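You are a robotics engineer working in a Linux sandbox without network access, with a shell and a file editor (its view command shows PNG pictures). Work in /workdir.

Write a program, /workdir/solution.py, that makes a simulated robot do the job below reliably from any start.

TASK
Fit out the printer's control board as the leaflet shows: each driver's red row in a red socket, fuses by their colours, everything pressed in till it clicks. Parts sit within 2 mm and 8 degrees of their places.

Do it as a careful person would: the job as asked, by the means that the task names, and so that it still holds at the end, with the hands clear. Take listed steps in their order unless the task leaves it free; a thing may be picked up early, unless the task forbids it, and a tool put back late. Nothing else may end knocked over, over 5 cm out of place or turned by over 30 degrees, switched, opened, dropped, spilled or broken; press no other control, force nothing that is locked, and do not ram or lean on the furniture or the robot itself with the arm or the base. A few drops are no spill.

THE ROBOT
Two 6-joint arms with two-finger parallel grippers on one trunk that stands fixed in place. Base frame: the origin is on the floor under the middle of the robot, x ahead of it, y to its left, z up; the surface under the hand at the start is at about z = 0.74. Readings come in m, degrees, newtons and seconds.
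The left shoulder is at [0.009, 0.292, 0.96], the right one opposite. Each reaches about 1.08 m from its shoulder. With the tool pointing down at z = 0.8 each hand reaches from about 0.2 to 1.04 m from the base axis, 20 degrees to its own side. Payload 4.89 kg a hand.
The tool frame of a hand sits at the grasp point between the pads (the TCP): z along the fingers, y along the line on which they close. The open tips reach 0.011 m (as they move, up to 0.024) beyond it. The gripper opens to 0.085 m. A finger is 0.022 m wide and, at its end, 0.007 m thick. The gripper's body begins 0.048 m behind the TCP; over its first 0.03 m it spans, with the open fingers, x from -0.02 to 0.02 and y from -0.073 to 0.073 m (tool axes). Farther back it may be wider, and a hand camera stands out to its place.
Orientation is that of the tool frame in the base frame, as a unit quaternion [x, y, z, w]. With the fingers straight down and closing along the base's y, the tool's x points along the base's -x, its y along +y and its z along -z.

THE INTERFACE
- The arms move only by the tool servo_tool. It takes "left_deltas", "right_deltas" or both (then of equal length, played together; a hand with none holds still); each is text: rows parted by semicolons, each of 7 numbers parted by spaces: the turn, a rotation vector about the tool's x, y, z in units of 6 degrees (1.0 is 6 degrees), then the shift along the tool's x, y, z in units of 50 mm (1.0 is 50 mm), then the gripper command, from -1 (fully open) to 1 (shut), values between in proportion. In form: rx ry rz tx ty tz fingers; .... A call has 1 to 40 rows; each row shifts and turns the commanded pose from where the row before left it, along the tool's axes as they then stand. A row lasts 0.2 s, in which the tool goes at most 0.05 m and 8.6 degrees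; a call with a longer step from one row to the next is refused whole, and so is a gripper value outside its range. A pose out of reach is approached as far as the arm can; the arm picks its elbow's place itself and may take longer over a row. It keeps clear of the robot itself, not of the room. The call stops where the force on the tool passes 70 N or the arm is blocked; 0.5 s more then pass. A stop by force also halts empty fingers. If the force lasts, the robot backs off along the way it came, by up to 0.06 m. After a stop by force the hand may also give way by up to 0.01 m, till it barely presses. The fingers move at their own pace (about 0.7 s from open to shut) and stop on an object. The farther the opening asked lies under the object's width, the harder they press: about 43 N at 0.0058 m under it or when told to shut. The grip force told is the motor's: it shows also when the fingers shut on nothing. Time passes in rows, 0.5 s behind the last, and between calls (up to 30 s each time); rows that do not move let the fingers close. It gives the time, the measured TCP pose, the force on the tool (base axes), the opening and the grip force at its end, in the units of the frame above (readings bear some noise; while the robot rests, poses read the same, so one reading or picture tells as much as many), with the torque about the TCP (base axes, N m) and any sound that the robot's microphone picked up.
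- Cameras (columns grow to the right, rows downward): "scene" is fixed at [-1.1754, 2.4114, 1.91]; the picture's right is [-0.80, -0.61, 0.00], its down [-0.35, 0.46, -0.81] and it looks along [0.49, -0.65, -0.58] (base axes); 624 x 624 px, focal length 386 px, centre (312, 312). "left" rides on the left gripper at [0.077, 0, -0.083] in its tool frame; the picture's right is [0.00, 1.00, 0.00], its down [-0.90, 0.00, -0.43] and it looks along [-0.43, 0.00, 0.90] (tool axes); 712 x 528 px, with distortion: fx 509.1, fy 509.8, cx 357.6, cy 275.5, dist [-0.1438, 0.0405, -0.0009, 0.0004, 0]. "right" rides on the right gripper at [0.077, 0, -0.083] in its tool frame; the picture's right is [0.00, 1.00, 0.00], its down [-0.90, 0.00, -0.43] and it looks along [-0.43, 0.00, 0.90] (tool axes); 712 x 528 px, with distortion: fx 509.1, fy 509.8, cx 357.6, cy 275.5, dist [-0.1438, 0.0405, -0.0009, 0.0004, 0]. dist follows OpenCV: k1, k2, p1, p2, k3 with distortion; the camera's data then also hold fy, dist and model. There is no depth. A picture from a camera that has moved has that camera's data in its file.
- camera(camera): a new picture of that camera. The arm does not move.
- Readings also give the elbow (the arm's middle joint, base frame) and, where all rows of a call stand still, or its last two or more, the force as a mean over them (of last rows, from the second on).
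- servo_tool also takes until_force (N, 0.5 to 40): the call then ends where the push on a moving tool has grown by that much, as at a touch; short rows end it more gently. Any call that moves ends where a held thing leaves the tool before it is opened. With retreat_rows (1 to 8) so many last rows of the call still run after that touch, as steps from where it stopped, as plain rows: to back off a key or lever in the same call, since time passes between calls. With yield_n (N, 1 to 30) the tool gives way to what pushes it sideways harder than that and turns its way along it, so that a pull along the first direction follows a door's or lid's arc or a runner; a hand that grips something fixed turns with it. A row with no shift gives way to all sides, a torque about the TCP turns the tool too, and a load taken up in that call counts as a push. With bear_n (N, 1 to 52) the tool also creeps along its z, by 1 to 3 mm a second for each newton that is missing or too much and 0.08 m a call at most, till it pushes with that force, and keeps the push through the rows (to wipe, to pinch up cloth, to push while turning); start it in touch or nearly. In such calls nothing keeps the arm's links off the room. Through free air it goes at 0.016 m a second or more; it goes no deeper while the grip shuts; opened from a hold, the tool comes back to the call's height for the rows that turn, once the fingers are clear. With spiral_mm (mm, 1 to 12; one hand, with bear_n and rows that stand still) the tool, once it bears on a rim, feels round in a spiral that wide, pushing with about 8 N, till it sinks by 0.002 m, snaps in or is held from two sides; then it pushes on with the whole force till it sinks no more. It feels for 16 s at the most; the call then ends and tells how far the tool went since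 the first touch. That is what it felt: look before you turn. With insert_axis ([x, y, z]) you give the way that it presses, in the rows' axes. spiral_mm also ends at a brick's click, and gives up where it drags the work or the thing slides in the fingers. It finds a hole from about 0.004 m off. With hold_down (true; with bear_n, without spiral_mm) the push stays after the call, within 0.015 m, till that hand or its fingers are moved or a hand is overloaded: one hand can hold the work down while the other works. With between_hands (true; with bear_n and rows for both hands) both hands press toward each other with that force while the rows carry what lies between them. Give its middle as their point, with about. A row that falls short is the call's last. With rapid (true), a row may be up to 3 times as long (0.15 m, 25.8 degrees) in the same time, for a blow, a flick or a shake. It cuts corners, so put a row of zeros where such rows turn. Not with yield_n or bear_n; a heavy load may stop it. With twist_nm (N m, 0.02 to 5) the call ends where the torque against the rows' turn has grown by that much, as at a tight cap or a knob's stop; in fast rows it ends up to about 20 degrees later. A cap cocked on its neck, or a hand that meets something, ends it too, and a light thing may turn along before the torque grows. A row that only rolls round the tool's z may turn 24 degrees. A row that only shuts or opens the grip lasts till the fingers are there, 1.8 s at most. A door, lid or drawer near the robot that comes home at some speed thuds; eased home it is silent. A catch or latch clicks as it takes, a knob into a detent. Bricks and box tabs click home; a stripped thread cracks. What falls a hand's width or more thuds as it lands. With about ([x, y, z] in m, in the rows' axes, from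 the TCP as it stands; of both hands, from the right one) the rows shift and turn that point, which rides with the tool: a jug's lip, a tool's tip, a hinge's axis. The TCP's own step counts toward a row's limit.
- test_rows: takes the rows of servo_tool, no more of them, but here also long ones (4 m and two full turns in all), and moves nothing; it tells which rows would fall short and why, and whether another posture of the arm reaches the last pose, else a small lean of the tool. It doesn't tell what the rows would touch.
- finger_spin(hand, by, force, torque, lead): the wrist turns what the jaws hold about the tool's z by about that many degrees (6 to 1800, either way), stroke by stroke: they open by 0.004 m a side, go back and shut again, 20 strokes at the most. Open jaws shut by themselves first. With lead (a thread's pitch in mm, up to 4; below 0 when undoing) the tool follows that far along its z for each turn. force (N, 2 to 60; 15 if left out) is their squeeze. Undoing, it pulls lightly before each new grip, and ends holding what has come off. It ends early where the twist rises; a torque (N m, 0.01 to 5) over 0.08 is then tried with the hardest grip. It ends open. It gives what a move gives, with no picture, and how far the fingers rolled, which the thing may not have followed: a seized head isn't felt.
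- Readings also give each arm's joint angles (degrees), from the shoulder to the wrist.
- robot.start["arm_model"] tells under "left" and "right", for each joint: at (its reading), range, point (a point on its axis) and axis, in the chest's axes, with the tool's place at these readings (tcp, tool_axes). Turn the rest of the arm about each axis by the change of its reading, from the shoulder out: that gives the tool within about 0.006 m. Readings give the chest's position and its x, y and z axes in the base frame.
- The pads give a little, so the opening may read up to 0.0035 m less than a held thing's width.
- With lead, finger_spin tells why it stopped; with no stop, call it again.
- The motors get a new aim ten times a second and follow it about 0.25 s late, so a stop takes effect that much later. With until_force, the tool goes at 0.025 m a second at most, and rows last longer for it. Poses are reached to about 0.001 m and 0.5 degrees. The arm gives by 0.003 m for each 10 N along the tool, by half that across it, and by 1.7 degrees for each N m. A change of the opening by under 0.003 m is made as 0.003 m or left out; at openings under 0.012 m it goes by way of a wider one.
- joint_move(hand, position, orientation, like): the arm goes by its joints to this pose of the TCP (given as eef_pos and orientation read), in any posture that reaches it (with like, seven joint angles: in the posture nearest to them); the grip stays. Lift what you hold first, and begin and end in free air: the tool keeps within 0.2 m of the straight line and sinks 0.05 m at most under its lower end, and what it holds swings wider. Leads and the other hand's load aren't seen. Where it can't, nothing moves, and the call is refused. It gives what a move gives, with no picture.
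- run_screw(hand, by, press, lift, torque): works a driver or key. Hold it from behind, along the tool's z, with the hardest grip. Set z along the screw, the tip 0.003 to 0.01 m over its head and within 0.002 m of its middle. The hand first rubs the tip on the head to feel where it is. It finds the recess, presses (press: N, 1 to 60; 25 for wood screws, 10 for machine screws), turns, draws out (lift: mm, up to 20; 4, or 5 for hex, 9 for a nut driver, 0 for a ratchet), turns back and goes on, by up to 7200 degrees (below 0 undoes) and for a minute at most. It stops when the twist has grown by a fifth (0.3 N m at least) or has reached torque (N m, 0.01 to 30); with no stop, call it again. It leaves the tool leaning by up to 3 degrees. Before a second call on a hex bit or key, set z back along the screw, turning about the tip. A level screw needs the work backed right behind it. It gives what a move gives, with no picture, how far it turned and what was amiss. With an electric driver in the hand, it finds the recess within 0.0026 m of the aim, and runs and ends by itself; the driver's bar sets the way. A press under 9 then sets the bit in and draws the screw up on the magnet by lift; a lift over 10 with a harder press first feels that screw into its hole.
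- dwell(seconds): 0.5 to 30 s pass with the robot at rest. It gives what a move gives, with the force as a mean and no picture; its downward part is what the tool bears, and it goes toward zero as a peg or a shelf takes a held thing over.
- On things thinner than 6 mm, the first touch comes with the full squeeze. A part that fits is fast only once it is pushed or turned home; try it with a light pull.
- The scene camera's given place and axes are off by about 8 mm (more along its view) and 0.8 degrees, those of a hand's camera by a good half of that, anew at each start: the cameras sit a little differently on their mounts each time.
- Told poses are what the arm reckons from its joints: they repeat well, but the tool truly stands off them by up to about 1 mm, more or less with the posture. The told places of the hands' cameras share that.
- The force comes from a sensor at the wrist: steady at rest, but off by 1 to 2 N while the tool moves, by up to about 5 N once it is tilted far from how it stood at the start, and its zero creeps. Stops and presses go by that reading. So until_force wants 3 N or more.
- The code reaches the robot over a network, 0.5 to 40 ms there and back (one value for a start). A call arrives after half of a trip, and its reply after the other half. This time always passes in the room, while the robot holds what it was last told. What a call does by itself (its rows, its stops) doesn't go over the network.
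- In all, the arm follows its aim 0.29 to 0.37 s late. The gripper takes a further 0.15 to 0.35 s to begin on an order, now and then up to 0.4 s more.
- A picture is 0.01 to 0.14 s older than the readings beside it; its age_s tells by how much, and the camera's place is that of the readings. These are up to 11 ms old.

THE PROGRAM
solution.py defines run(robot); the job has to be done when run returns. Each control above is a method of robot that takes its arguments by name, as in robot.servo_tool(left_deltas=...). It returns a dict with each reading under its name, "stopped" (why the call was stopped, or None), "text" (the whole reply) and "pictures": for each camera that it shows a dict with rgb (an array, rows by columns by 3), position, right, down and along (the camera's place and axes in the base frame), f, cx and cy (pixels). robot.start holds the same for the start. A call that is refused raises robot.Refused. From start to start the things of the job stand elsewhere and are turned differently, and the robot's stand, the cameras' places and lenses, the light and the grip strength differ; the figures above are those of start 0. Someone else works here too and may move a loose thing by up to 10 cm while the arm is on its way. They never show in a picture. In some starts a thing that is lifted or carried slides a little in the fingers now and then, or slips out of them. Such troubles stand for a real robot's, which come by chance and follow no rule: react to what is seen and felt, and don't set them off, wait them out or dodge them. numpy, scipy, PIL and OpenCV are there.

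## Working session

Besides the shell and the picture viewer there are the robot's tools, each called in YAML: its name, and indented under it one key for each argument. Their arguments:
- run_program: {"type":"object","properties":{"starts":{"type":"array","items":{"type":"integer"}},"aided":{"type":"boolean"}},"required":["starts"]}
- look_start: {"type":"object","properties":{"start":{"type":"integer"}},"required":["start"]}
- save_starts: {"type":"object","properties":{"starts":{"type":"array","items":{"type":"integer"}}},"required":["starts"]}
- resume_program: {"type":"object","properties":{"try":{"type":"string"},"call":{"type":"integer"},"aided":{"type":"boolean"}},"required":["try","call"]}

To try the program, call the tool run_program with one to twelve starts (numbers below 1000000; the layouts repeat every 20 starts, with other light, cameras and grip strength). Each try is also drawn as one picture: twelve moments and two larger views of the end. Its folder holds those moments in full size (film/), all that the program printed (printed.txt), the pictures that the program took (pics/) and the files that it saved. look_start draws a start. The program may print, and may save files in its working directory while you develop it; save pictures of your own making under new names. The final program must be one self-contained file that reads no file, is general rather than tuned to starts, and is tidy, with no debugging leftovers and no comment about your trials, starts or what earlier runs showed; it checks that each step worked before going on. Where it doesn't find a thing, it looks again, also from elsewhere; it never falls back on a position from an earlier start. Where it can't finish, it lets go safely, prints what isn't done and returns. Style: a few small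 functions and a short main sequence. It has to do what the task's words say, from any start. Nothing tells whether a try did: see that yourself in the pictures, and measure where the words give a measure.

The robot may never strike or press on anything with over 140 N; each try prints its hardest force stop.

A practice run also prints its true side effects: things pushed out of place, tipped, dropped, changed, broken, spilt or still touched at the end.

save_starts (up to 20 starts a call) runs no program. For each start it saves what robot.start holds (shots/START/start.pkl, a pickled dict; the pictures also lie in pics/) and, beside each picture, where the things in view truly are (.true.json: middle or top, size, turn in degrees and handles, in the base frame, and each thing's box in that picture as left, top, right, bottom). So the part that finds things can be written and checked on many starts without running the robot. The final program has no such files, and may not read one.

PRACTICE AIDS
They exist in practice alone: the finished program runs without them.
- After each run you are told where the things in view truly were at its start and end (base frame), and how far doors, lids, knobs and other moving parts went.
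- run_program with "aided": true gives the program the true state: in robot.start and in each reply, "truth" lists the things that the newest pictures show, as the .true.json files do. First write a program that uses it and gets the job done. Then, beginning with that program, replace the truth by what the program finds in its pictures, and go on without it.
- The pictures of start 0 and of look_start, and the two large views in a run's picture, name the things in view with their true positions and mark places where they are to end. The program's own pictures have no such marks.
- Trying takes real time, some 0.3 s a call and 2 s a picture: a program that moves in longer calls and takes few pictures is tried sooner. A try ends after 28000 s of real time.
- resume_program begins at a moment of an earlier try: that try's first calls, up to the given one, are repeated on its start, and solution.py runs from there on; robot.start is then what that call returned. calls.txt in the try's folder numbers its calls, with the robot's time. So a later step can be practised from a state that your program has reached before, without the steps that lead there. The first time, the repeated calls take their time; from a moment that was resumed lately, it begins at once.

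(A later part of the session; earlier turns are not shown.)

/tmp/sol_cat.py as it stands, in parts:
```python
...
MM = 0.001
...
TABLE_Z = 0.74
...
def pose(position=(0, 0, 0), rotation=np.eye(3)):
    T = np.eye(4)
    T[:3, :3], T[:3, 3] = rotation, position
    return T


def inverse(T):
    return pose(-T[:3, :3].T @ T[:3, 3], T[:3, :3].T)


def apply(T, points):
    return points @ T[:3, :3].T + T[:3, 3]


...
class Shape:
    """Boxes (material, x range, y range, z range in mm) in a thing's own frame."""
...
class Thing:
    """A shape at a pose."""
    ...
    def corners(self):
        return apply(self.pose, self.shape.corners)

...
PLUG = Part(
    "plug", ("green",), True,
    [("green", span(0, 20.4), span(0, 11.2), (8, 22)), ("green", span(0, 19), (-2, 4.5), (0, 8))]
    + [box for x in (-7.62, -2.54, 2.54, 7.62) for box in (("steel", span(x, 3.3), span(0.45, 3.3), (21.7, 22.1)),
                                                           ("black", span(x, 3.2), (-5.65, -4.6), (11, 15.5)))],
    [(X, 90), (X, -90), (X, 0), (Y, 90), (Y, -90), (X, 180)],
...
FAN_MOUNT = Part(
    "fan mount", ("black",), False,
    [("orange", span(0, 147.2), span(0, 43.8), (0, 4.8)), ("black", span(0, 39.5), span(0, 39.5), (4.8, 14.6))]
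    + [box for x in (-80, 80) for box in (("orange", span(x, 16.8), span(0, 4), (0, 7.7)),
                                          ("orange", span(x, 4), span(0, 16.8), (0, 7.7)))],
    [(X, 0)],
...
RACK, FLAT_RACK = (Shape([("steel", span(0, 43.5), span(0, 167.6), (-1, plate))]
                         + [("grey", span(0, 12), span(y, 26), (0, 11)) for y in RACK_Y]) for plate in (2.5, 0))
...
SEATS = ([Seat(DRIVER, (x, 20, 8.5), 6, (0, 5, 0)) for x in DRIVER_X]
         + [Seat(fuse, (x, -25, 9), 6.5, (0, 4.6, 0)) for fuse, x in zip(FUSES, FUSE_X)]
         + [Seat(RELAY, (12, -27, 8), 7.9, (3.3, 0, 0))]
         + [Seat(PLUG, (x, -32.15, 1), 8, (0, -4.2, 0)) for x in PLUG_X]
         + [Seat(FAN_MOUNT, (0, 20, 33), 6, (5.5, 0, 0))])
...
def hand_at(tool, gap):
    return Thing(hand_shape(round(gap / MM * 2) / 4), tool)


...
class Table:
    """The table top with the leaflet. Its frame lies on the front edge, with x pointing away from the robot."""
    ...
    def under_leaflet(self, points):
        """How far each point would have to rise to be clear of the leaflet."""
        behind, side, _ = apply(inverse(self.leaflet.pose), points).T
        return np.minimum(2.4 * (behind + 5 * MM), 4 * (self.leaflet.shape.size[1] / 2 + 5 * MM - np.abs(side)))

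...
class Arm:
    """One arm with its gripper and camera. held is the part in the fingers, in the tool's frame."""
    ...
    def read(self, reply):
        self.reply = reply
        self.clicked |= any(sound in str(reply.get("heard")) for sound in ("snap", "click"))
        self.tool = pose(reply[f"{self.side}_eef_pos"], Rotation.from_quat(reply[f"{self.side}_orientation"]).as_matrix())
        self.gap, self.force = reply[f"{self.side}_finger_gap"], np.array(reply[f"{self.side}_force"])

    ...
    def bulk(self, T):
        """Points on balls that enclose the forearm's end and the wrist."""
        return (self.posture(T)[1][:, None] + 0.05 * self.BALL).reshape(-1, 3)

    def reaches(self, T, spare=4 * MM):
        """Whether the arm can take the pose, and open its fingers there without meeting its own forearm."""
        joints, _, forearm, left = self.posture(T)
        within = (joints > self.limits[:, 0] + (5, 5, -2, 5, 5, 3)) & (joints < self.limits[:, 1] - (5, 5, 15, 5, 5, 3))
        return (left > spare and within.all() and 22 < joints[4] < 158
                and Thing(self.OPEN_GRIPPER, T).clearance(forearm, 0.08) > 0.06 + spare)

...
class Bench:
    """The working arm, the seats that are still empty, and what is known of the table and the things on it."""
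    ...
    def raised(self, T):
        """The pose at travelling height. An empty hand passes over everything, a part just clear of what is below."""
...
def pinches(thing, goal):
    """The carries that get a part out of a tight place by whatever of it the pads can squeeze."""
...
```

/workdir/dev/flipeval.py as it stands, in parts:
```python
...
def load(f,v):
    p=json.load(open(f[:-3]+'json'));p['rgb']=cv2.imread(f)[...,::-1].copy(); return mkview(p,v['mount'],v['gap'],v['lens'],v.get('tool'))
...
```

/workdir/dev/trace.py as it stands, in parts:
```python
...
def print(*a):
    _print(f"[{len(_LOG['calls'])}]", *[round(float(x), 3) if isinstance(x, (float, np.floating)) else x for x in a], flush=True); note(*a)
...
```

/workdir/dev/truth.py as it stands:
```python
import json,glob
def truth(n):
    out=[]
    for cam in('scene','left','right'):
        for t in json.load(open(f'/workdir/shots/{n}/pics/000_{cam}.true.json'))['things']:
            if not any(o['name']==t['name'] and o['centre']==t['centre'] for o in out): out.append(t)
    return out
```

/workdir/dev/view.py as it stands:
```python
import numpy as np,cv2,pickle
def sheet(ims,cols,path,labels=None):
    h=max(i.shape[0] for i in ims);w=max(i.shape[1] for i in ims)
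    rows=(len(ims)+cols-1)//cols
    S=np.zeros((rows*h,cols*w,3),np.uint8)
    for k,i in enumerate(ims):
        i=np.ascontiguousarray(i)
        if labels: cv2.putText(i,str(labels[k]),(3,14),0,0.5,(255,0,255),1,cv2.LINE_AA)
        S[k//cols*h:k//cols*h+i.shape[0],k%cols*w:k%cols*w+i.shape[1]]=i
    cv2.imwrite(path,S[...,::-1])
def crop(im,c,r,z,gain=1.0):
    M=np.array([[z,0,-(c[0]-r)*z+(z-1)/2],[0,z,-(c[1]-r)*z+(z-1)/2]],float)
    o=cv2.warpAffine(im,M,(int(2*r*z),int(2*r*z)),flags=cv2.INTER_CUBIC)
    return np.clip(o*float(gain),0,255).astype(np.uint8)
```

```bash
cd /workdir && cat src/70_act.py src/90_main.py
```

```text
# ---------------------------------------------------------------- handling

def grounded(thing):
    return thing.at(shifted(thing.pose, (TABLE_Z - thing.corners[:, 2].min()) * Z))


def recognise(bench, views, thing):
    """The loose part as two close views of its place show it, or None."""
    part, scene = thing.shape, [bench.board, *bench.loose]
    bench.table.blank_floor(views)
    near = [spot for spot in spots(views[0], part, thing.middle[2]) if np.linalg.norm(spot - thing.middle) < 0.04]
    spot = min(near, key=lambda spot: np.linalg.norm(spot - thing.middle), default=thing.middle)
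    score, seen = settle(views, resting(views[0], part, spot, scene), (0.3, 0.3, 15, 4, 4, 1.5), scene, (5, 3, 2))
    if seen: note("raw", score, show(seen))  # DBG
    if seen and grounded(seen).room(bench.loose, MM):
        seen = grounded(seen)
    if near and score < 0.7:
        score, seen = max((score + 0.2, seen), askew(views, part, spot, scene), key=lambda pair: pair[0])
    note("inspect", score, seen and show(seen), seen and (seen.middle - thing.middle) * 1e3); keep("inspect", seen, score=score)  # DBG
    return seen and max(seen, grounded(seen), key=lambda thing: thing.middle[2])


def inspect(bench, thing):
    """The loose part on the table, looked at closely from above and, if need be, from aside. None if it is not there."""
    bench.loose, views = [other for other in bench.loose if other is not thing], []
    for _ in range(2):
        views = bench.look_twice(thing.middle, 0.2, views[:1])
        if seen := recognise(bench, views, thing):
            bench.loose.insert(0, seen)
            return seen
    bench.failures.append(pose(thing.middle))
    return None


def lower(arm, target, force=4, way=Z):
    """Go down to the target, at last slowly and along that way, till something is touched. Tells the height left."""
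    far, near = (shifted(target, min(gap * MM, (arm.aim - target)[2, 3]) * way) for gap in (20, 8))
    path = arm.between(arm.aim, far, 5 * MM) + arm.between(far, near, 5 * MM) + arm.between(near, target, MM)
    arm.play(path, until_force=force)
    note("lower", (arm.tool - target)[:3, 3] * 1e3, arm.force, arm.reply["stopped"] and arm.reply["stopped"][:80])  # DBG
    return (arm.tool - target)[2, 3]


def rise(bench):
    """Go straight up to the travelling height, slowly at first."""
    arm = bench.arm
    clear = shifted(arm.aim, 0.012 * Z)
    arm.play(arm.between(arm.aim, clear, 4 * MM) + arm.between(clear, bench.raised(clear), 0.015))


def take(bench, thing, carry):
    """Close the fingers on the part and lift it. For a thin one they first go down till they touch the table."""
    arm, tool = bench.arm, thing.pose @ carry.grip
    arm.opening = carry.opening
    bench.travel(shifted(tool, 0.02 * approach(tool)))
    bench.failures.append(tool)
    idle, deeper = arm.force, 3.5 * MM * (thing.corners[:, 2].max() < TABLE_Z + 7 * MM)
    if lower(arm, shifted(tool, -deeper * approach(tool)), way=approach(tool)) > 3.5 * MM + deeper:
        raise Trouble("the fingers met something above it")
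    arm.jaws(0)
    note("closed", arm.gap * 1e3, carry.width * 1e3, arm.force, (arm.tool - tool)[:3, 3] * 1e3, arm.reply[arm.side + '_finger_force'])  # DBG
    if arm.gap > carry.width + 2.5 * MM:
        let_go(bench, carry.opening)
        raise Trouble("what the fingers hold is too wide")
    bench.loose.remove(thing)
    miss = (inverse(arm.tool) @ tool)[:3, 3] * (1, 0, 1)
    arm.held, bench.way_back = thing.at(shifted(inverse(carry.grip), miss)), replace(carry, goal=thing)
    arm.check_grip()
    start = arm.aim
    arm.move(shifted(start, 6 * MM * Z), 3 * MM)
    note("load", idle - arm.force)  # DBG
    if (idle - arm.force)[2] > 4:
        arm.move(start, 3 * MM)
        let_go(bench, carry.opening)
        raise Trouble("it does not come free")
    rise(bench)
    bench.failures.pop()


def let_go(bench, opening):
    bench.arm.held = None
    bench.arm.jaws(opening)
    rise(bench)


def set_down(bench, carry, leeway=12 * MM):
    """Put the held part down at the carry's goal, if it gets within the leeway of it."""
    tool = carry.goal.pose @ inverse(bench.arm.held.pose)
    bench.travel(tool)
    if lower(bench.arm, shifted(tool, -3 * MM * Z)) > leeway:
        raise Trouble("something is in the way on the table")
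    let_go(bench, carry.opening)
    bench.loose.insert(0, carry.goal)


def slid(view, held, scene, frame):
    """The held part, moved if the picture clearly shows that it has slid or pivoted between the pads."""
    def score(thing):
        return likeness([view], thing, scene) + 0.1 * (thing is held) - swivel(thing.pose, held.pose) / 50

    guesses = [held.at(nudged(held.pose, np.r_[np.radians(pivot) * frame[:, 1], shift * MM * frame[:, 0]], held.middle))
               for pivot in range(-20, 21, 5) for shift in np.arange(-6, 6.1, 1.5)]
    guesses.sort(key=lambda guess: swivel(guess.pose, held.pose) * 5 - colour_support([view], guess, scene))
    guesses = [held.at(shifted(held.pose, side * MM * frame[:, 1])) for side in (-1, 0, 1)] + guesses[:12]
    fits = [fit([view], guess, (0.2, 0.3, 0.3, 1.5, 0.6, 0.1), scene, (5, 3, 2), frame) for guess in guesses]
    return max([held] + fits, key=score)


def sight(bench, carry):
    """Correct the held part's pose in the fingers, and the board's pose, from a new picture.

    One picture tells little about the part's distance, so that stays as it was.
    """
    view, board = bench.arm.look(), levelled(bench.board)
    gripped = bench.arm.held.at(view.tool @ bench.arm.held.pose)
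    line = axes(gripped.middle - view.camera[:3, 3], view.tool[:3, 0])
    held = fit([view], gripped, (0.2, 0.2, 0.3, 0.5, 0.3, 0.1), [board], frame=line)
    if edge_support([view], held, [board]) < 0.55:
        before = held  # DBG
        held = slid(view, held, [board], line)
        if held is not before: note("has slid", (held.middle - gripped.middle) @ line * 1e3, swivel(held.pose, gripped.pose), np.array([(edge_support([view], t, [board]), likeness([view], t, [board])) for t in (before, held)]).ravel())  # DBG
    board = fit([view], board, (0.1, 0.1, 0.5, 1.5, 1.5, 0.7), [held])
    note("sight held", (held.middle - gripped.middle) @ view.tool[:3, :3] * 1e3, Rotation.from_matrix(held.pose[:3, :3] @ gripped.pose[:3, :3].T).as_rotvec(degrees=True) @ view.tool[:3, :3], edge_support([view], held, [board]), "board", (board.middle - bench.board.middle) * 1e3, round(board.pose[2, 3] * 1e3, 1), bearing(board.pose[:3, 0]) - bearing(bench.board.pose[:3, 0]), edge_support([view], board, [held])); keep("sight", held, board, gripped)  # DBG
    if edge_support([view], board, [held]) < 0.3:
        raise Trouble("the board is not where it was")
    bench.arm.held, bench.board = held.at(inverse(view.tool) @ held.pose), board
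    if edge_support([view], held, [board]) < 0.22 or swivel(bench.arm.held.pose, inverse(carry.grip)) > 12:
        raise Trouble("it has shifted in the fingers")
    if held.shape.keyed and likeness([view], held.reversed, [board]) > likeness([view], held, [board]) + 0.02:
        raise Trouble("it is the wrong way round")


def steer(arm, target, tolerance):
    """Hop till the held part stands right over its place: the arm ignores steps under a millimetre."""
    aim, corners = target, arm.held.corners
    for _ in range(6):
        arm.play(arm.between(arm.aim, shifted(aim, 3 * MM * Z), 4 * MM) + [aim])
        error = np.linalg.norm((apply(target, corners) - apply(arm.tool, corners))[:, :2], axis=1).max()
        note("steer", error * 1e3, step_to(target, arm.tool, target[:3, 3]) * [57.3, 57.3, 57.3, 1e3, 1e3, 1e3])  # DBG
        if error < tolerance:
            break
        aim = nudged(arm.aim, 0.7 * step_to(target, arm.tool, target[:3, 3]), target[:3, 3])


def feel(arm, above, tolerance):
    """Bring the held part straight down from that pose till it touches."""
    steer(arm, above, tolerance)
    lower(arm, shifted(arm.aim, -12 * MM * Z), 5)


def correct_distance(arm, height):
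    """The held part stands on a rim that it seemed to be this high above: correct that along the line of sight."""
    line = arm.held.middle - arm.lens[:3, 3]
    if abs(height) < 4.5 * MM:
        arm.held = arm.held.at(shifted(arm.held.pose, -height * line / (line @ arm.tool[2, :3])))


def press(arm, mouth=np.inf):
    """Push down ever harder till it clicks, slips aside, or won't get below the mouth's height. Tells if it clicked.

    The bending arm would push sideways too, so it gives way to that.
    """
    start, idle = arm.tool, arm.force
    with suppress(Trouble):
        for force in (8, 16, 24, 32, 40, 46, 52, 52):
            arm.bear(force, (arm.force - idle) * 0.25 * MM)
            note("press", force, arm.tool[:3, 3] * 1e3, arm.force, arm.reply.get("heard"), (arm.aim - arm.tool)[:2, 3] * 1e3, (arm.tool[2, 3] - mouth) * 1e3 - 1)  # DBG
            aside = np.linalg.norm((arm.tool - start)[:2, 3])
            if arm.clicked or aside > 3 * MM or force >= 24 and arm.tool[2, 3] > mouth:
                break
        if arm.clicked:
            arm.bear(max(force, 16))
        arm.bear(2, (arm.tool - arm.aim)[:3, 3])
    return arm.clicked


def press_on_top(bench, thing):
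    """Press a part that sticks in its socket with the shut fingers, till it clicks."""
    arm, top = bench.arm, apply(thing.pose, thing.shape.high[:, 2].max() * Z)
    frames = [turn(Z, yaw) @ turn(Y, -lean) @ DOWN for lean in (0, 8, 16, 24) for yaw in range(0, 360, 15)]
    tool = min((pose(top - fingertip(0) * frame[:, 2], frame) for frame in frames),
               key=lambda tool: angle(tool[:3, 2], -Z) + hindrance(bench, shifted(tool, 2 * MM * Z), 0, [bench.board]))
    arm.jaws(0)
    bench.travel(tool)
    bench.failures.append(pose(thing.middle))
    arm.clicked = False
    lower(arm, shifted(tool, -3 * MM * Z))
    if not press(arm):
        raise Trouble("it does not click")
    rise(bench)


def insert(bench, seat, carry):
    """Lead the held part into its seat and press it till it clicks. Gives the part.

    A touch on the rim first tells how far down the part hangs. One that sticks is left there, not pulled out.
    """
    arm, home = bench.arm, inverse(bench.board.pose) @ carry.goal.pose

    def over(height, aside=(0, 0, 0)):
        shift = bench.board.pose[:3, :3] @ (aside + (seat.depth + height) * Z) * MM
        return shifted(bench.board.pose @ home, shift) @ inverse(arm.held.pose)

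    def height():
        return (arm.tool - over(0))[2, 3]

    def state(tag):  # DBG
        d = inverse(bench.board.pose @ home) @ arm.tool @ arm.held.pose  # DBG
        tr = [t for t in arm.reply.get('truth', []) if np.linalg.norm(np.array(t['centre']) - apply(bench.board.pose @ home, seat.part.middle)) < 0.015 and 'unit' not in t['name']]  # DBG
        note(tag, (d[:3, 3] * 1e3 - seat.depth * Z) * (np.sign(home[0, 0]), np.sign(home[0, 0]), 1), Rotation.from_matrix(d[:3, :3]).as_rotvec(degrees=True), arm.force, round(arm.gap * 1e3, 1), arm.reply.get('heard'), [(t['centre'], t['yaw'], t['tilt']) for t in tr])  # DBG
    bench.travel(over(0))
    sight(bench, carry)
    lower(arm, over(9))
    for attempt, aside in enumerate((0 * X, 0 * X, 0.8 * X, -0.8 * X, 0.8 * Y, -0.8 * Y)):
        sight(bench, carry)
        feel(arm, over(3.5, seat.rim), 0.9 * MM)
        state("rim")  # DBG
        correct_distance(arm, max(height(), 0) if attempt else height())
        arm.move(over(9), 4 * MM)
        sight(bench, carry)
        arm.clicked, mouth = False, over(-1)[2, 3]
        feel(arm, over(3.5, aside), 0.45 * MM)
        state("touch")  # DBG
        if height() > MM:
            correct_distance(arm, height())
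        elif press(arm, mouth) or arm.tool[2, 3] < mouth or not arm.held:
            arm.held and state("pressed")  # DBG
            let_go(bench, carry.opening)
            if not arm.clicked:
                raise Trouble("it has not clicked")
            return carry.goal
        arm.move(over(9), 4 * MM)
    raise Trouble("it does not go in")


def with_part(board, thing):
    """The board with a seated part as a piece of it."""
    ranges = apply(inverse(board.pose) @ thing.pose, np.stack([thing.shape.low, thing.shape.high], 1)) / MM
    return Thing(Shape(board.shape.boxes + [(box[0], *new.T) for box, new in zip(thing.shape.boxes, ranges)]), board.pose)


# ---------------------------------------------------------------- the job

def empty_hand(bench):
    """Lift the hand, and put what it holds back where it was taken from."""
    rise(bench)
    if bench.arm.held:
        set_down(bench, bench.way_back, np.inf)


def take_stock(bench, part, mishaps):
    """Look everything over again, each time from a little elsewhere."""
    empty_hand(bench)
    locate_board(bench)
    survey(bench, 0.06 * (mishaps % 3 - 1), 0.06 * (mishaps > 1))
    if bench.watched and np.abs(bench.watched[0].corners - bench.board.corners).max() < 0.015:
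        find_strays(bench, part)
    else:
        bench.watched = None


def troubles(bench, thing):
    return sum(np.linalg.norm(T[:3, 3] - thing.middle) < 0.03 for T in bench.failures)


def next_thing(bench, part):
    """A loose part of that kind: one that has fallen on the board, else an easy one that lies in the way.

    Where more are seen than there can be, those that have given trouble are doubted.
    """
    def fallen(thing):
        return thing.middle[2] > bench.board.pose[2, 3]

    def rank(thing):
        depth = apply(inverse(bench.table.pose), thing.middle)[0]
        return troubles(bench, thing) - fallen(thing) * (1.5 if too_many else 100), max(depth, 0.08)

    things = [thing for thing in bench.loose if thing.shape is part]
    too_many = len(things) > sum(seat.part is part for seat in bench.seats)
    things.sort(key=rank)
    hints = [hint for hint in bench.hints if hint.shape is part and not troubles(bench, hint)]
    for thing in things[:1] + (hints[:4] if all(troubles(bench, thing) for thing in things) else []):
        if seen := thing if fallen(thing) else inspect(bench, thing):
            return seen
    raise Trouble("it is not to be seen")


def nearest_way(bench, seat, thing):
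    return min(seated(bench.board, seat), key=lambda goal: swivel(goal.pose, thing.pose))


def advance(bench, seat):
    """Take a part one step nearer to the seat. Gives the part once it is home."""
    thing = next_thing(bench, seat.part)
    offset = inverse(nearest_way(bench, seat, thing).pose) @ thing.pose
    in_socket = (np.hypot(*offset[:2, 3]) < 1.6 * MM and offset[2, 3] < (seat.depth + 1) * MM
                 and swivel(offset, pose()) < 9)
    note('offset', offset[:3, 3] * 1e3, swivel(offset, pose())) if thing.middle[2] > 0.78 else 0  # DBG
    if in_socket and troubles(bench, thing) < 2:
        press_on_top(bench, thing)
    elif not in_socket or offset[2, 3] > 0.7 * MM:
        carry, last = plan(bench, thing, seat)
        note('plan', carry.cost, carry.width * 1e3, angle((thing.pose @ carry.grip)[:3, 2], -Z), angle((carry.goal.pose @ carry.grip)[:3, 2], -Z), show(carry.goal))  # DBG
        take(bench, thing, carry)
        return insert(bench, seat, carry) if last else set_down(bench, carry)
    bench.loose.remove(thing)
    return thing


def confirm(bench, seat, thing):
    """Count the clicked part as a piece of the board from now on, unless new pictures show its seat empty."""
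    bare, thing = bench.board, nearest_way(bench, seat, thing)
    bench.board = with_part(bare, thing)
    try:
        views = view_board(bench)
    except Trouble:
        bench.watched = None
        return
    thing, bare = thing.at(bench.board.pose @ inverse(bare.pose) @ thing.pose), bare.at(bench.board.pose)
    seen = fit(views, thing, (1, 1, 1, 0.5, 0.5, 2), [bare], (4, 3, 2))
    note("confirm", likeness(views, seen, [bare]), (seen.middle - thing.middle) @ bench.board.pose[:3, :3] * 1e3)  # DBG
    if likeness(views, seen, [bare]) < 0.33:
        bench.board = bare
        raise Trouble("it is not in its seat")
    watch_board(bench, views)


def fit_part(bench, seat):
    """Bring a part to the seat, step by step, and take stock anew after each mishap."""
    bench.failures = [T for T in bench.failures if any(distance(T, thing.pose) < 0.03 for thing in bench.loose)]
    mishaps, stale = 0, False
    for _ in range(30):
        try:
            if stale:
                take_stock(bench, seat.part, mishaps)
                stale = False
            checkpoint(bench, seat)  # DBG
            if not bench.watched:
                watch_board(bench, view_board(bench))
            if thing := advance(bench, seat):
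                return confirm(bench, seat, thing)
        except Trouble as trouble:
            print(f"{seat.part.name}: {trouble}")
            mishaps, stale = mishaps + 1, True
            if mishaps == 9:
                break
    raise Trouble(f"the {seat.part.name} could not be fitted")


def insist(step, *arguments):
    """Do a step, in up to three attempts."""
    for _ in range(2):
        with suppress(Trouble):
            return step(*arguments)
    return step(*arguments)


def fit_all(bench):
    """Fill the seats in their order. However that ends, the hand ends empty and clear."""
    try:
        while bench.seats:
            fit_part(bench, bench.seats[0])
            bench.seats.pop(0)
    finally:
        insist(empty_hand, bench)


def run(robot):
    seats = list(SEATS)
    try:
        bench = choose_arm(robot, seats)
        for step in (find_table, calibrate, survey):
            insist(step, bench)
        fit_all(bench)
        print("All parts have clicked into their seats.")
    except Exception as trouble:
        print(f"Stopped: {trouble}. Not fitted: {', '.join(seat.part.name for seat in seats)}.")
```

```bash
cd /workdir && cat src/00_head.py src/10_geom.py src/20_models.py src/40_arm.py
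```

```text
"""Fit out the printer's control board: drivers, fuses, relay, terminal plugs, fan mount.

One arm does the work. Its camera is calibrated on the board, and every thing is found by fitting a
box model to pictures. Lying parts go by way of a free spot near the table's edge, where the hand
has room to tilt and take them by their top end. Poses are 4x4 matrices, in metres, in the base frame.
"""
from contextlib import suppress
from copy import copy
from dataclasses import dataclass, replace
from functools import cache, cached_property, lru_cache
from itertools import combinations, product

import cv2
import numpy as np
from scipy.ndimage import maximum_filter1d
from scipy.optimize import least_squares
from scipy.spatial.distance import cdist
from scipy.spatial.transform import Rotation

MM = 0.001
DEGREES_MM = np.repeat([np.radians(1), MM], 3)
X, Y, Z = np.eye(3)
TABLE_Z = 0.74
SAFE_Z = TABLE_Z + 0.108


class Trouble(Exception):
    """A step that did not work out."""


# ---------------------------------------------------------------- geometry

def unit(v):
    return np.asarray(v, float) / np.linalg.norm(v, axis=-1, keepdims=True)


def turn(axis, degrees):
    return Rotation.from_rotvec(unit(axis) * np.radians(degrees)).as_matrix()


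def heading(degrees):
    return np.array([np.cos(np.radians(degrees)), np.sin(np.radians(degrees)), 0.0])


def bearing(v):
    return np.degrees(np.arctan2(v[1], v[0]))


def angle(a, b):
    return np.degrees(np.arccos(np.clip(unit(a) @ unit(b), -1, 1)))


def axes(z, x):
    """The rotation with this z axis whose x axis is nearest to x."""
    z = unit(z)
    x = unit(x - z * (x @ z))
    return np.c_[x, np.cross(z, x), z]


def pose(position=(0, 0, 0), rotation=np.eye(3)):
    T = np.eye(4)
    T[:3, :3], T[:3, 3] = rotation, position
    return T


def inverse(T):
    return pose(-T[:3, :3].T @ T[:3, 3], T[:3, :3].T)


def apply(T, points):
    return points @ T[:3, :3].T + T[:3, 3]


def shifted(T, shift):
    return pose(T[:3, 3] + shift, T[:3, :3])


def nudged(T, step, pivot):
    """T turned by the rotation vector step[:3] about the pivot and shifted by step[3:]."""
    R = Rotation.from_rotvec(step[:3]).as_matrix()
    return pose(pivot + step[3:] - R @ pivot, R) @ T


def step_to(A, B, pivot):
    """The step that nudges B to A."""
    change = A @ inverse(B)
    return np.r_[Rotation.from_matrix(change[:3, :3]).as_rotvec(), apply(change, pivot) - pivot]


def distance(A, B):
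    return np.linalg.norm(A[:3, 3] - B[:3, 3])


def swivel(A, B):
    """The angle between the orientations of two poses."""
    return np.degrees(np.arccos(np.clip((np.sum(A[:3, :3] * B[:3, :3]) - 1) / 2, -1, 1)))


def span(middle, size):
    return middle - size / 2, middle + size / 2


class Shape:
    """Boxes (material, x range, y range, z range in mm) in a thing's own frame."""

    def __init__(self, boxes):
        self.boxes = list(boxes)
        self.material = np.array([list(MATERIALS).index(box[0]) for box in self.boxes])
        ranges = np.sort([box[1:] for box in self.boxes], axis=2) * MM
        self.low, self.high = ranges[..., 0], ranges[..., 1]
        self.corners = np.array([corner for box in ranges for corner in product(*box)])
        self.middle = (self.low.min(0) + self.high.max(0)) / 2
        self.size = self.high.max(0) - self.low.min(0)
        self.radius = np.linalg.norm(self.corners - self.middle, axis=1).max()
        self.area = self.size.prod() / self.size.min() / MM ** 2

    @cached_property
    def outline(self):
        """Points along all box edges, and their directions."""
        points, directions = [], []
        for (low, high), axis in product(zip(self.low, self.high), range(3)):
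            count = int((high[axis] - low[axis]) / max(self.radius / 50, 0.7 * MM))
            steps = list(zip(low, high))
            steps[axis] = np.linspace(low[axis], high[axis], count + 2)[1:-1]
            points += product(*steps)
            directions += [np.eye(3)[axis]] * 4 * count
        return np.array(points), np.array(directions)

    @cached_property
    def cloud(self):
        """Points throughout the boxes, at most 15 mm apart."""
        return np.array([point for ends in zip(self.low, self.high)
                         for point in product(*(np.linspace(a, b, 2 + int((b - a) / 0.015)) for a, b in zip(*ends)))])


@dataclass(eq=False)
class Thing:
    """A shape at a pose."""
    shape: Shape
    pose: np.ndarray

    def at(self, T):
        return Thing(self.shape, T)

    def on(self, lines):
        """The thing with its middle where the lines (point, direction) cross. On a single line it keeps its height."""
        across = [(np.eye(3) - np.outer(way, way), point - self.middle) for point, way in lines]
        shift = np.linalg.solve(sum(A for A, _ in across) + 1e-4 * np.outer(Z, Z), sum(A @ gap for A, gap in across))
        return self.at(shifted(self.pose, shift))

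    @property
    def middle(self):
        return apply(self.pose, self.shape.middle)

    @property
    def reversed(self):
        return self.at(self.pose @ pose(rotation=turn(Z, 180)))

    @property
    def corners(self):
        return apply(self.pose, self.shape.corners)

    def cast(self, origin, rays):
        """Distance, material (0 for a miss) and face axis of each ray's first hit."""
        shape, towards = self.shape, self.middle - origin
        hits = np.zeros((3, len(rays)))
        hits[0] = np.inf
        close = towards @ towards - (rays @ towards) ** 2 < shape.radius ** 2
        start = apply(inverse(self.pose), origin)
        slope = (1 / (rays[close] @ self.pose[:3, :3] + 1e-12)).T.astype(np.float32)[:, None]
        a, b = ((side - start).T.astype(np.float32)[..., None] * slope for side in (shape.low, shape.high))
        entries = np.minimum(a, b)
        near, far = entries.max(0), np.maximum(a, b).min(0)
        near[(near > far) | (far < 0)] = np.inf
        box, ray = near.argmin(0), np.arange(near.shape[1])
        hits[:, close] = near[box, ray], shape.material[box] * np.isfinite(near[box, ray]), entries[:, box, ray].argmax(0)
        return hits

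    @cached_property
    def points(self):
        return np.r_[self.corners, apply(self.pose, self.shape.outline[0])]

    def clearance(self, points, most):
        """The distance to the nearest of the points, or most if that is less."""
        shape, local = self.shape, apply(inverse(self.pose), points)
        local = local[(np.abs(local - shape.middle) < shape.size / 2 + most).all(1), None]
        return np.linalg.norm(np.maximum(np.maximum(shape.low - local, local - shape.high), 0), axis=2).min(initial=most)

    def room(self, others, most):
        """The distance to the nearest of the other things, or most if that is less."""
        reaches = [(other, other.shape.radius + most) for other in others]
        near = [other for other, reach in reaches if self.clearance(other.middle[None], reach) < reach]
        pairs = [pair for other in near for pair in ((self, other), (other, self))]
        return min((a.clearance(b.points, most) for a, b in pairs), default=most)


# ---------------------------------------------------------------- the things

# Each material's colour relative to the table top, and how readily its pixels show each tint.
TINTS = ("pale", "dark", "red", "orange", "yellow", "green", "blue", "blank")
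MATERIALS = {
    "table": ((1.0, 1.0, 1.0), {"pale": 1}),
    "steel": ((1.0, 1.0, 1.0), {"pale": 1}),
    "white": ((1.2, 1.2, 1.2), {"pale": 1}),
    "grey": ((0.6, 0.6, 0.6), {"pale": 1, "dark": 0.3}),
    "black": ((0.25, 0.25, 0.25), {"dark": 1}),
    "red": ((1.0, 0.2, 0.2), {"red": 1}),
    "orange": ((1.2, 0.65, 0.15), {"orange": 1}),
    "yellow": ((1.2, 1.05, 0.2), {"yellow": 1}),
    "gold": ((1.0, 0.8, 0.35), {"yellow": 0.5, "orange": 0.5, "pale": 0.5, "dark": 0.1}),
    "pins": ((1.0, 0.9, 0.65), {"yellow": 0.5, "orange": 0.5, "pale": 0.8, "dark": 0.1, "red": 0.1}),
    "green": ((0.3, 0.8, 0.35), {"green": 1}),
    "pcb": ((0.2, 0.35, 0.25), {"green": 0.6, "dark": 0.2, "pale": 0.7}),
    "blue": ((0.2, 0.4, 0.9), {"blue": 1, "dark": 0.1}),
}
COLOURS = np.array([colour for colour, _ in MATERIALS.values()])
LOG_ODDS = np.log([[shown.get(tint, 0.04) for tint in TINTS] for _, shown in MATERIALS.values()])


class Part(Shape):
    """A part, upright as it sits on the board.

    It is first spotted as a patch of its colours. A keyed part fits only one way round. rests are the
    turns (axis, degrees) in which it can lie. handles are the ways to hold it: the axis along which the
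    jaws close, the height and the width there, and how low the fingertips may go if it is to be put in
    that way, all in mm.
    """

    def __init__(self, name, colours, keyed, boxes, rests, handles):
        super().__init__(boxes)
        self.name, self.colours, self.keyed, self.handles = name, colours, keyed, handles
        self.patch = max(np.sort(np.ptp(box[1:], axis=1))[1:].prod() for box in boxes if box[0] == colours[0])
        turns = [turn(*rest) for rest in rests]
        self.rests = [pose([*-(R @ self.middle)[:2], -(self.corners @ R[2]).min()], R) for R in turns]


DRIVER = Part(
    "driver", ("blue", "red"), True,
    [("white", span(0, 15.2), span(0, 20.3), (2.45, 4.05)), ("blue", span(0, 10), span(0, 14), (4.05, 17))]
    + [box for colour, x in (("red", -6.35), ("black", 6.35))
       for box in ((colour, span(x, 2.5), span(0, 20.3), (0, 2.45)), (colour, span(x, 2.5), span(0, 20.3), (4.05, 5)),
                   ("pins", span(x, 0.7), span(0, 18.8), (-6, 0)))],
    [(Y, 102), (Y, -102), (Y, 0), (X, 104), (X, -104), (X, 180)],
    [(Y, 10, 14, 5.7), (X, 10, 10, 5.7), (Y, 2.4, 20.3, None), (X, 2.4, 15.2, None), (Z, 5.5, 23, None)])
FUSES = [Part(
    f"{colour} fuse", (colour,), False,
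    [(colour, span(0, 4.8), span(0, 18.6), (0, 10.5)), (colour, span(0, 5.5), span(0, 19), (10.5, 12.6))]
    + [("steel", span(0, 0.7), span(y, 5.2), (-6.5, 0)) for y in (-4.65, 4.65)],
    [(Y, 88), (X, 90), (X, 180)],
    [(Y, 7, 19, 1.5), (X, 7, 5.5, 1.5), (Y, 7, 19, None), (Z, 3, 19.1, None)])
    for colour in ("red", "blue", "yellow")]
RELAY = Part(
    "relay", ("black",), False,
    [("black", span(0, 22), span(0, 15.5), (0, 24))]
    + [("gold", span(x, 0.8), span(0, 9.8), (-7.9, 0)) for x in (-4.55, 4.55)],
    [(X, 90), (Y, 90), (X, 180)],
    [(X, 14, 22, 2), (Y, 14, 15.6, 2), (X, 12, 22, None), (Y, 12, 15.6, None), (Z, 8, 32, None)])
PLUG = Part(
    "plug", ("green",), True,
    [("green", span(0, 20.4), span(0, 11.2), (8, 22)), ("green", span(0, 19), (-2, 4.5), (0, 8))]
    + [box for x in (-7.62, -2.54, 2.54, 7.62) for box in (("steel", span(x, 3.3), span(0.45, 3.3), (21.7, 22.1)),
                                                           ("black", span(x, 3.2), (-5.65, -4.6), (11, 15.5)))],
    [(X, 90), (X, -90), (X, 0), (Y, 90), (Y, -90), (X, 180)],
    [(Y, 18.5, 11.2, 14.6), (X, 14, 20.4, None), (Y, 14, 11.2, None), (Z, 11, 22, None)])
FAN_MOUNT = Part(
    "fan mount", ("black",), False,
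    [("orange", span(0, 147.2), span(0, 43.8), (0, 4.8)), ("black", span(0, 39.5), span(0, 39.5), (4.8, 14.6))]
    + [box for x in (-80, 80) for box in (("orange", span(x, 16.8), span(0, 4), (0, 7.7)),
                                          ("orange", span(x, 4), span(0, 16.8), (0, 7.7)))],
    [(X, 0)],
    [(Y, 9, 40, 5.8), (X, 9, 40, 5.8)])
PARTS = [FAN_MOUNT, PLUG, DRIVER, *FUSES, RELAY]

# The board's frame is in the middle of its top face: x along the row of drivers, y towards that row.
BOARD_HEIGHT = 53.7 * MM
DRIVER_X, FUSE_X, PLUG_X = (-56, -28, 0, 28, 56), (-74, -48, -22), (42, 72)
BOARD = Shape(
    [("steel", span(0, 200), span(0, 110), (-53.7, -5)),
     ("pcb", span(0, 180), span(0, 96), (-1.6, 0)),
     ("white", span(12, 18.2), span(-27, 18.2), (0, 8))]
    + [box for x in DRIVER_X for box in (("red", span(x - 6.35, 4.8), span(20, 23.2), (0, 8.5)),
                                         ("black", (x - 3.95, x + 8.75), span(20, 23.2), (0, 8.5)))]
    + [box for fuse, x in zip(FUSES, FUSE_X) for box in (("black", span(x, 6.4), span(-25, 22), (0, 9)),
                                                         (*fuse.colours, span(x, 16), span(-42.25, 7.6), (-1, 0.02)))]
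    + [box for x in PLUG_X for box in (("green", span(x, 23.8), span(-30.5, 11.8), (0, 9)),
                                       ("green", span(x, 23.8), (-26, -24.6), (9, 15)))]
    + [box for x in (-80, 80) for box in (("steel", span(x, 8), span(20, 8), (0, 33)),
                                          ("steel", span(x, 4.5), span(20, 4.5), (33, 39)))])

# The fuse rack as it looks, and as an obstacle: the fingers may come down on its thin plate as on the table.
RACK_Y = (-58, 0, 58)
RACK, FLAT_RACK = (Shape([("steel", span(0, 43.5), span(0, 167.6), (-1, plate))]
                         + [("grey", span(0, 12), span(y, 26), (0, 11)) for y in RACK_Y]) for plate in (2.5, 0))


@dataclass(frozen=True)
class Seat:
    """Where a part belongs on the board, how deep it goes in, and the shift that sets it on the rim instead, in mm."""
    part: Part
    place: tuple
    depth: float
    rim: tuple


# In the leaflet's order.
SEATS = ([Seat(DRIVER, (x, 20, 8.5), 6, (0, 5, 0)) for x in DRIVER_X]
         + [Seat(fuse, (x, -25, 9), 6.5, (0, 4.6, 0)) for fuse, x in zip(FUSES, FUSE_X)]
         + [Seat(RELAY, (12, -27, 8), 7.9, (3.3, 0, 0))]
         + [Seat(PLUG, (x, -32.15, 1), 8, (0, -4.2, 0)) for x in PLUG_X]
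         + [Seat(FAN_MOUNT, (0, 20, 33), 6, (5.5, 0, 0))])


def fingertip(gap):
    """How far the fingertips reach beyond the TCP: they swing on links as the jaws close."""
    return np.sqrt(0.05715 ** 2 - (gap / 2 - 0.0051) ** 2) - 0.0328


@cache
def hand_shape(half):
    """The gripper and its camera in the tool's frame, with the jaws half mm from the middle."""
    tip = fingertip(2 * half * MM) / MM
    links = (22, 7.5, 0, 20), (22, 13, 20, 38), (27, 27, 36, 50), (39, 36, 50, 75)
    fingers = [("black", span(0, width), (side * half, side * (half + thickness)), (tip - back, tip - front))
               for side in (-1, 1) for width, thickness, front, back in links]
    return Shape(fingers + [("black", span(0, 44), span(0, 2 * max(54, half + 36)), (-90, -48)),
                            ("black", span(0, 82), span(0, 84), (-200, -88)),
                            ("black", (-58, -27), span(0, 50), (-115, -71)),
                            ("black", (61, 101), span(0, 50), (-114, -73)),
                            ("black", (37, 101), span(0, 50), (-130, -110))])


def hand_at(tool, gap):
    return Thing(hand_shape(round(gap / MM * 2) / 4), tool)


# ---------------------------------------------------------------- the arm

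class Arm:
    """One arm with its gripper and camera. held is the part in the fingers, in the tool's frame."""
    GIVE = 0.5 * MM
    BALL = unit([way for way in product((-1, 0, 1), repeat=3) if any(way)])
    OPEN_GRIPPER = Shape(hand_shape(42.5).boxes[:10])

    def __init__(self, robot, side):
        self.robot, self.side = robot, side
        self.mount, self.clicked, self.held = np.zeros(6), False, None
        self.read(robot.start)
        self.aim, self.opening = self.tool, self.gap
        picture = robot.start["pictures"][side]
        self.lens = inverse(self.tool) @ pose(picture["position"], axes(picture["along"], np.array(picture["right"])))
        model = robot.start["arm_model"][side]
        points, sideways = np.array(model["point"]), np.array(model["axis"][1])
        self.base = points[0] + robot.start["chest position"]
        self.upper, self.fore = (np.linalg.norm(np.cross(points[k] - points[j], sideways)) for j, k in ((1, 3), (3, 4)))
        self.offset = (points[5] - points[0]) @ sideways
        self.hand = (model["tcp"] - points[5]) @ model["tool_axes"][2]
        self.wrist = (points[6] - points[5]) @ model["axis"][5] * -np.sign(self.offset)
        self.limits = np.array(model["range"])[[0, 1, 3, 4, 5, 6]]

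    def read(self, reply):
        self.reply = reply
        self.clicked |= any(sound in str(reply.get("heard")) for sound in ("snap", "click"))
        self.tool = pose(reply[f"{self.side}_eef_pos"], Rotation.from_quat(reply[f"{self.side}_orientation"]).as_matrix())
        self.gap, self.force = reply[f"{self.side}_finger_gap"], np.array(reply[f"{self.side}_force"])

    def posture(self, T):
        """For a tool pose: joint angles (elbow up), the wrist's housings, the forearm's axis, and the reach to spare."""
        along = T[:3, 2]
        centre = T[:3, 3] - self.hand * along - self.base
        swing = bearing(centre) - np.degrees(np.arcsin(np.clip(self.offset / np.hypot(*centre[:2]), -1, 1)))
        ahead, sideways = heading(swing), heading(swing + 90)
        link = unit(np.cross(along, sideways))
        wrist = centre - self.wrist * link - self.offset * sideways
        length = np.linalg.norm(wrist)
        cosine = (length ** 2 - self.upper ** 2 - self.fore ** 2) / (2 * self.upper * self.fore)
        elbow = np.arccos(np.clip(cosine, -1, 1))
        shoulder = (np.arctan2(wrist @ ahead, wrist[2])
                    - np.arctan2(self.fore * np.sin(elbow), self.upper + self.fore * np.cos(elbow)))
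        joints = np.degrees([np.radians(swing), shoulder, elbow, shoulder + elbow + np.arctan2(link[2], link @ ahead),
                             np.arccos(along @ sideways), np.arctan2(-link @ T[:3, 1], -link @ T[:3, 0])])
        forearm = np.sin(shoulder + elbow) * ahead + np.cos(shoulder + elbow) * Z
        housings = [wrist + 0.04 * forearm, wrist - 0.08 * self.offset * sideways, wrist + self.offset * sideways, centre]
        axis = wrist - np.arange(0, 0.25, 0.015)[:, None] * forearm
        return joints, self.base + housings, self.base + axis, self.upper + self.fore - length

    def bulk(self, T):
        """Points on balls that enclose the forearm's end and the wrist."""
        return (self.posture(T)[1][:, None] + 0.05 * self.BALL).reshape(-1, 3)

    def reaches(self, T, spare=4 * MM):
        """Whether the arm can take the pose, and open its fingers there without meeting its own forearm."""
        joints, _, forearm, left = self.posture(T)
        within = (joints > self.limits[:, 0] + (5, 5, -2, 5, 5, 3)) & (joints < self.limits[:, 1] - (5, 5, 15, 5, 5, 3))
        return (left > spare and within.all() and 22 < joints[4] < 158
                and Thing(self.OPEN_GRIPPER, T).clearance(forearm, 0.08) > 0.06 + spare)

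    def between(self, A, B, step):
        """Poses after A up to B on a straight line, rolling the way that the last joint can."""
        rolls = [self.posture(T)[0][5] for T in (A, B)]
        count = int(max(distance(A, B) / step, swivel(A, B) / 7.5, abs(rolls[1] - rolls[0]) / 19)) + 1
        while True:
            poses = []
            for t in np.arange(1, count + 1) / count:
                along = unit((1 - t) * A[:3, 2] + t * B[:3, 2])
                T = pose((1 - t) * A[:3, 3] + t * B[:3, 3], axes(along, np.cross(along, [0.3, 0.5, 0.8])))
                roll = self.posture(T)[0][5] - (1 - t) * rolls[0] - t * rolls[1]
                poses.append(T @ pose(rotation=turn(Z, roll)))
            if max(map(swivel, [A] + poses, poses)) < 8.3:
                return poses
            count = int(count * 1.15) + 1

    def play(self, poses, **options):
        """Lead the tool through closely spaced poses. Tells whether it got to the end."""
        while poses:
            rows, aim, poses = [], self.aim, self.between(self.aim, poses[0], 0.045) + poses[1:]
            for T in poses[:40]:
                T = shifted(T, (T - aim)[:3, 3].round(4) - (T - aim)[:3, 3])
                step, aim = inverse(aim) @ T, T
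                rows.append([*Rotation.from_matrix(step[:3, :3]).as_rotvec(degrees=True) / 6, *step[:3, 3] / 0.05,
                             np.clip(1 - self.opening / 0.0425, -1, 1)])
            text = "; ".join(" ".join(f"{value:.5f}" for value in row) for row in rows)
            try:
                self.read(self.robot.servo_tool(**{f"{self.side}_deltas": text}, **options))
            except self.robot.Refused as refusal:
                raise Trouble(f"a move was refused: {refusal}")
            if "leant" in self.reply["text"]: print("LEANT", [l for l in self.reply["text"].splitlines() if "leant" in l])  # DBG
            self.aim = self.abreast(aim) if self.reply["stopped"] else aim
            if distance(self.aim, self.tool) > 2 * MM or swivel(self.aim, self.tool) > 1:
                self.aim = self.tool
            self.check_grip()
            if self.reply["stopped"]:
                return False
            poses = poses[40:]
        return True

    def abreast(self, T):
        """The pose, at the tool's height."""
        return shifted(T, (self.tool - T)[2, 3] * Z)

    def check_grip(self):
        if self.held and (self.gap < 2 * MM or "left the tool" in str(self.reply["stopped"])):
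            self.held = None
            raise Trouble("it is not in the fingers")

    def move(self, target, step=0.03, **options):
        return self.play(self.between(self.aim, target, step), **options)

    def bear(self, force, aside=np.zeros(3)):
        """Push straight down with that force and shift sideways. The aim stays below the tool by the arm's give."""
        aim = shifted(self.aim, aside * (1, 1, 0))
        self.play([aim] * 4, bear_n=force, insert_axis=[-float(value) for value in aim[2, :3]])
        self.aim = shifted(self.abreast(aim), -self.GIVE * force * Z)

    def jaws(self, opening):
        self.opening = opening
        self.play([self.aim])
        self.wait()

    def wait(self, seconds=0.5):
        self.read(self.robot.dwell(seconds=seconds))
        self.check_grip()

    def look(self):
        self.wait()
        picture = self.robot.camera(camera=self.side)["pictures"][self.side]
        return View(picture, self.tool, self.lens, self.mount, self.gap)
```

```bash
cd /workdir && cat dev/bare.py; cat dev/final.sh; python3 - <<'E'
import pickle
d=pickle.load(open('/tmp/s122.pkl','rb'))
print(type(d), len(d))
for x in d:
    print(type(x), (list(x.keys()) if isinstance(x,dict) else getattr(x,'shape',len(x))))
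E
ls runs | tail -15; cat runs/049_start122/printed.txt
```

```text
# views of a run that has no trace (final builds)
exec(open('/workdir/dev/lib.py').read())
class Bare:
    def __init__(s,name):
        s.dir=glob.glob(f'/workdir/runs/{name}*')[0]
        s.files=sorted([f for f in glob.glob(s.dir+'/pics/*.png') if '/000_' not in f],key=lambda f:int(f.split('/')[-1].split('_')[0]))
        s.ns=[int(f.split('/')[-1].split('_')[0]) for f in s.files]; s.mount=np.zeros(6)
    def view(s,n,gap=0.085):
        f=s.files[s.ns.index(n)];p=json.load(open(f[:-3]+'json'));p['rgb']=cv2.imread(f)[...,::-1].copy()
        v=mkview(p,s.mount,gap);v.n=n;return v
    def calibrate(s,first=3):
        sightings=[]
        for n in s.ns[first:first+12]:
            v=s.view(n)
            if board:=find_board(v,BOARD):
                sightings.insert(0,(v,inverse(v.camera)@board.pose))
                for others in combinations(sightings[1:],3):
                    if board:=agree([sightings[0],*others]):
                        s.board=board;return n
#!/bin/bash
# the final file: src without the debugging lines
cd /workdir
cat src/[0-9]*.py | grep -v '# DBG$' > ${1:-solution.py}
python3 -c "import ast,sys;ast.parse(open('${1:-solution.py}').read())"
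<class 'tuple'> 6
<class 'dict'> ['yaw', 'pose', 'ends', 'cells', 'free', 'leaflet']
<class 'list'> 92
<class 'numpy.ndarray'> (4, 4)
<class 'numpy.ndarray'> (4, 4)
<class 'numpy.ndarray'> (4, 4)
<class 'numpy.ndarray'> (4, 4)
047_start116
047_start117
047_start118
047_start119
048_start111
049_start120
049_start121
049_start122
049_start123
049_start124
049_start125
049_start126
049_start127
049_start128
049_start129
plug: it is not in the fingers
plug: there is no way to take hold of it
plug: there is no way to take hold of it
plug: there is no way to take hold of it
plug: there is no way to take hold of it
plug: there is no way to take hold of it
plug: there is no way to take hold of it
plug: there is no way to take hold of it
plug: there is no way to take hold of it
Stopped: the plug could not be fitted. Not fitted: plug, fan mount.
```

```bash
cd /workdir && cat dev/lib.py | head -60; cat > /tmp/l122.py <<'E'
exec(open('/workdir/dev/bare.py').read())
import pickle
tv,bb,bp,pp,rp,fp=pickle.load(open('/tmp/s122.pkl','rb'))
table=Table.__new__(Table); table.__dict__.update(tv)
table.leaflet=Thing(Shape(tv['leaflet'][0]),tv['leaflet'][1])
class F: start=pickle.load(open('/workdir/shots/2/start.pkl','rb'))
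arm=Arm(F,'right')
bench=Bench(arm,Thing(Shape(bb),bp),list(SEATS[-2:]))
bench.table=table; bench.rack=Thing(FLAT_RACK,rp)
plug=Thing(PLUG,pp); fan=Thing(FAN_MOUNT,fp)
bench.loose=[plug,fan]
E
cat > /tmp/a.py <<'E'
exec(open('/tmp/l122.py').read())
np.set_printoptions(precision=3,suppress=True)
print(plug.pose, plug.middle); print(table.leaflet.pose, arm.base)
print(apply(inverse(table.leaflet.pose),plug.corners[:16])*1e3)
scene=bench.scene(plug)
from collections import Counter
c=Counter()
for carry in pinches(plug,plug):
    tool=plug.pose@carry.grip
    hand=hand_at(tool,carry.opening)
    r1=arm.reaches(tool); r2=arm.reaches(bench.raised(tool),0)
    pts=np.r_[hand.points,arm.bulk(tool)]
    lf=table.under_leaflet(pts).max()<-0.7*MM
    tb=pts[:,2].min()-TABLE_Z>0.7*MM
    c[(bool(r1),bool(r2),bool(lf),bool(tb))]+=1
for k,v in sorted(c.items()): print('reach,raised,leaflet,table',k,v)
E
time python3 /tmp/a.py
```

```text
import glob,sys,pickle,time,json
sys.path.insert(0,'/workdir/dev')
_src=''.join(open(f).read() for f in sorted(glob.glob('/workdir/src/[0-9]*.py')))
open('/tmp/sol_cat.py','w').write(_src)
exec(compile(_src,'/tmp/sol_cat.py','exec'))
from view import sheet,crop
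from truth import truth
np.set_printoptions(precision=2,suppress=True,linewidth=170)
CAM=pose([0.077,0,-0.083],axes(np.array([-0.43,0,0.9028]),Y))
def told_pose(picture): return pose(picture["position"], axes(picture["along"], np.array(picture["right"])))
def mkview(p,mount,gap=0.085,lens=CAM,tool=None):
    v=View(p,told_pose(p)@inverse(lens) if tool is None else tool,lens,mount,gap);v.raw=p['rgb'];return v
def overlay(v,things,z=2,c=None,r=None,gain=None,scene=(),fingers=False):
    im=np.clip(v.rgb*(gain or 170),0,255).astype(np.uint8)
    if c is None: o=np.zeros(2);im=cv2.resize(im,None,fx=z,fy=z,interpolation=cv2.INTER_CUBIC if z>=1 else cv2.INTER_AREA)
    else: o=np.array(c)-r;im=crop(im,c,r,z)
    for th in list(things)+[v.fingers]*fingers:
        P=th.shape.outline[0] if th is v.fingers else find_edges(v,th,2,[s for s in scene if s is not th])[0]
        for u in (v.project(apply(th.pose,P))-o)*z+(z-1)/2:
            if 0<=u[0]<im.shape[1]-1 and 0<=u[1]<im.shape[0]-1: im[int(round(u[1])),int(round(u[0]))]=(0,255,255) if th is v.fingers else (255,0,255)
    return im
PAL=np.array([(200,200,200),(0,0,0),(255,0,0),(255,140,0),(255,255,0),(0,200,0),(0,80,255),(255,0,255)],np.uint8)
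def show(th): return f"{getattr(th.shape,'name','thing')} {th.middle*1e3} tilt {angle(th.pose[:3,2],Z):.1f} xz {th.pose[2,0]:.2f} yz {th.pose[2,1]:.2f} yaw {bearing(th.pose[:3,2 if abs(th.pose[2,2])<.7 else 0]):.1f} low {th.corners[:,2].min()*1e3-740:.1f}"
VERBOSE=[False]
def note(*a):
    if VERBOSE[0]: print(*[round(float(x), 3) if isinstance(x, (float, np.floating)) else x for x in a])
def keep(*a,**k): pass
class Run:
    def __init__(s,name):
        s.dir=glob.glob(f'/workdir/runs/{name}*')[0];s.log=pickle.load(open(s.dir+'/trace.pkl','rb'));s.calls=s.log['calls'];s.ns=[v['n'] for v in s.log['views']]
        s.start=int(s.dir.split('start')[1].split('_')[0])
    def view(s,n,mount=None):
        v=[v for v in s.log['views'] if v['n']==n][0];f=sorted([f for f in glob.glob(s.dir+'/pics/*.png') if '/000_' not in f],key=lambda f:int(f.split('/')[-1].split('_')[0]))[s.ns.index(n)]
        p=json.load(open(f[:-3]+'json'));p['rgb']=cv2.imread(f)[...,::-1].copy()
        w=mkview(p,v['mount'] if mount is None else mount,v['gap'],v['lens'],v.get('tool'));w.n=n;return w
    def things(s,tag,before=10**9):
        n=[n for n in s.log['notes'] if n[1]==tag and n[0]<=before][-1];by={p.name:p for p in PARTS}
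        return [Thing(by.get(nm) or Shape(b),T) for nm,b,T in n[2]]
[[-0.466 -0.     0.885  0.998]
 [ 0.885 -0.     0.466 -0.14 ]
 [ 0.     1.     0.     0.746]
 [ 0.     0.     0.     1.   ]] [ 1.008 -0.135  0.746]
[[ 0.905 -0.046  0.422  1.003]
 [ 0.042  0.999  0.02  -0.369]
 [-0.423  0.     0.906  0.74 ]
 [ 0.     0.     0.     1.   ]] [ 0.06 -0.42  0.96]
[[ 15.735 223.079   7.391]
 [ 27.22  229.025  12.751]
 [ 11.    223.074  17.541]
 [ 22.485 229.021  22.901]
 [  7.879 241.547   3.734]
 [ 19.364 247.493   9.094]
 [  3.144 241.543  13.884]
 [ 14.629 247.489  19.244]
 [  7.38  220.313   7.465]
 [ 13.943 223.711  10.528]
 [  4.632 220.31   13.355]
 [ 11.195 223.708  16.419]
 [  0.064 237.514   4.059]
 [  6.627 240.912   7.122]
 [ -2.684 237.511   9.949]
 [  3.879 240.909  13.013]]
reach,raised,leaflet,table (False, False, False, False) 4115
reach,raised,leaflet,table (False, False, False, True) 3048
reach,raised,leaflet,table (False, False, True, False) 695
reach,raised,leaflet,table (False, False, True, True) 154
reach,raised,leaflet,table (False, True, False, False) 54
reach,raised,leaflet,table (False, True, False, True) 10
reach,raised,leaflet,table (False, True, True, False) 4
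reach,raised,leaflet,table (True, False, False, False) 39
reach,raised,leaflet,table (True, False, False, True) 45
reach,raised,leaflet,table (True, True, False, False) 1559
reach,raised,leaflet,table (True, True, False, True) 529
real	0m6.333s
user	0m6.427s
sys	0m0.059s
```

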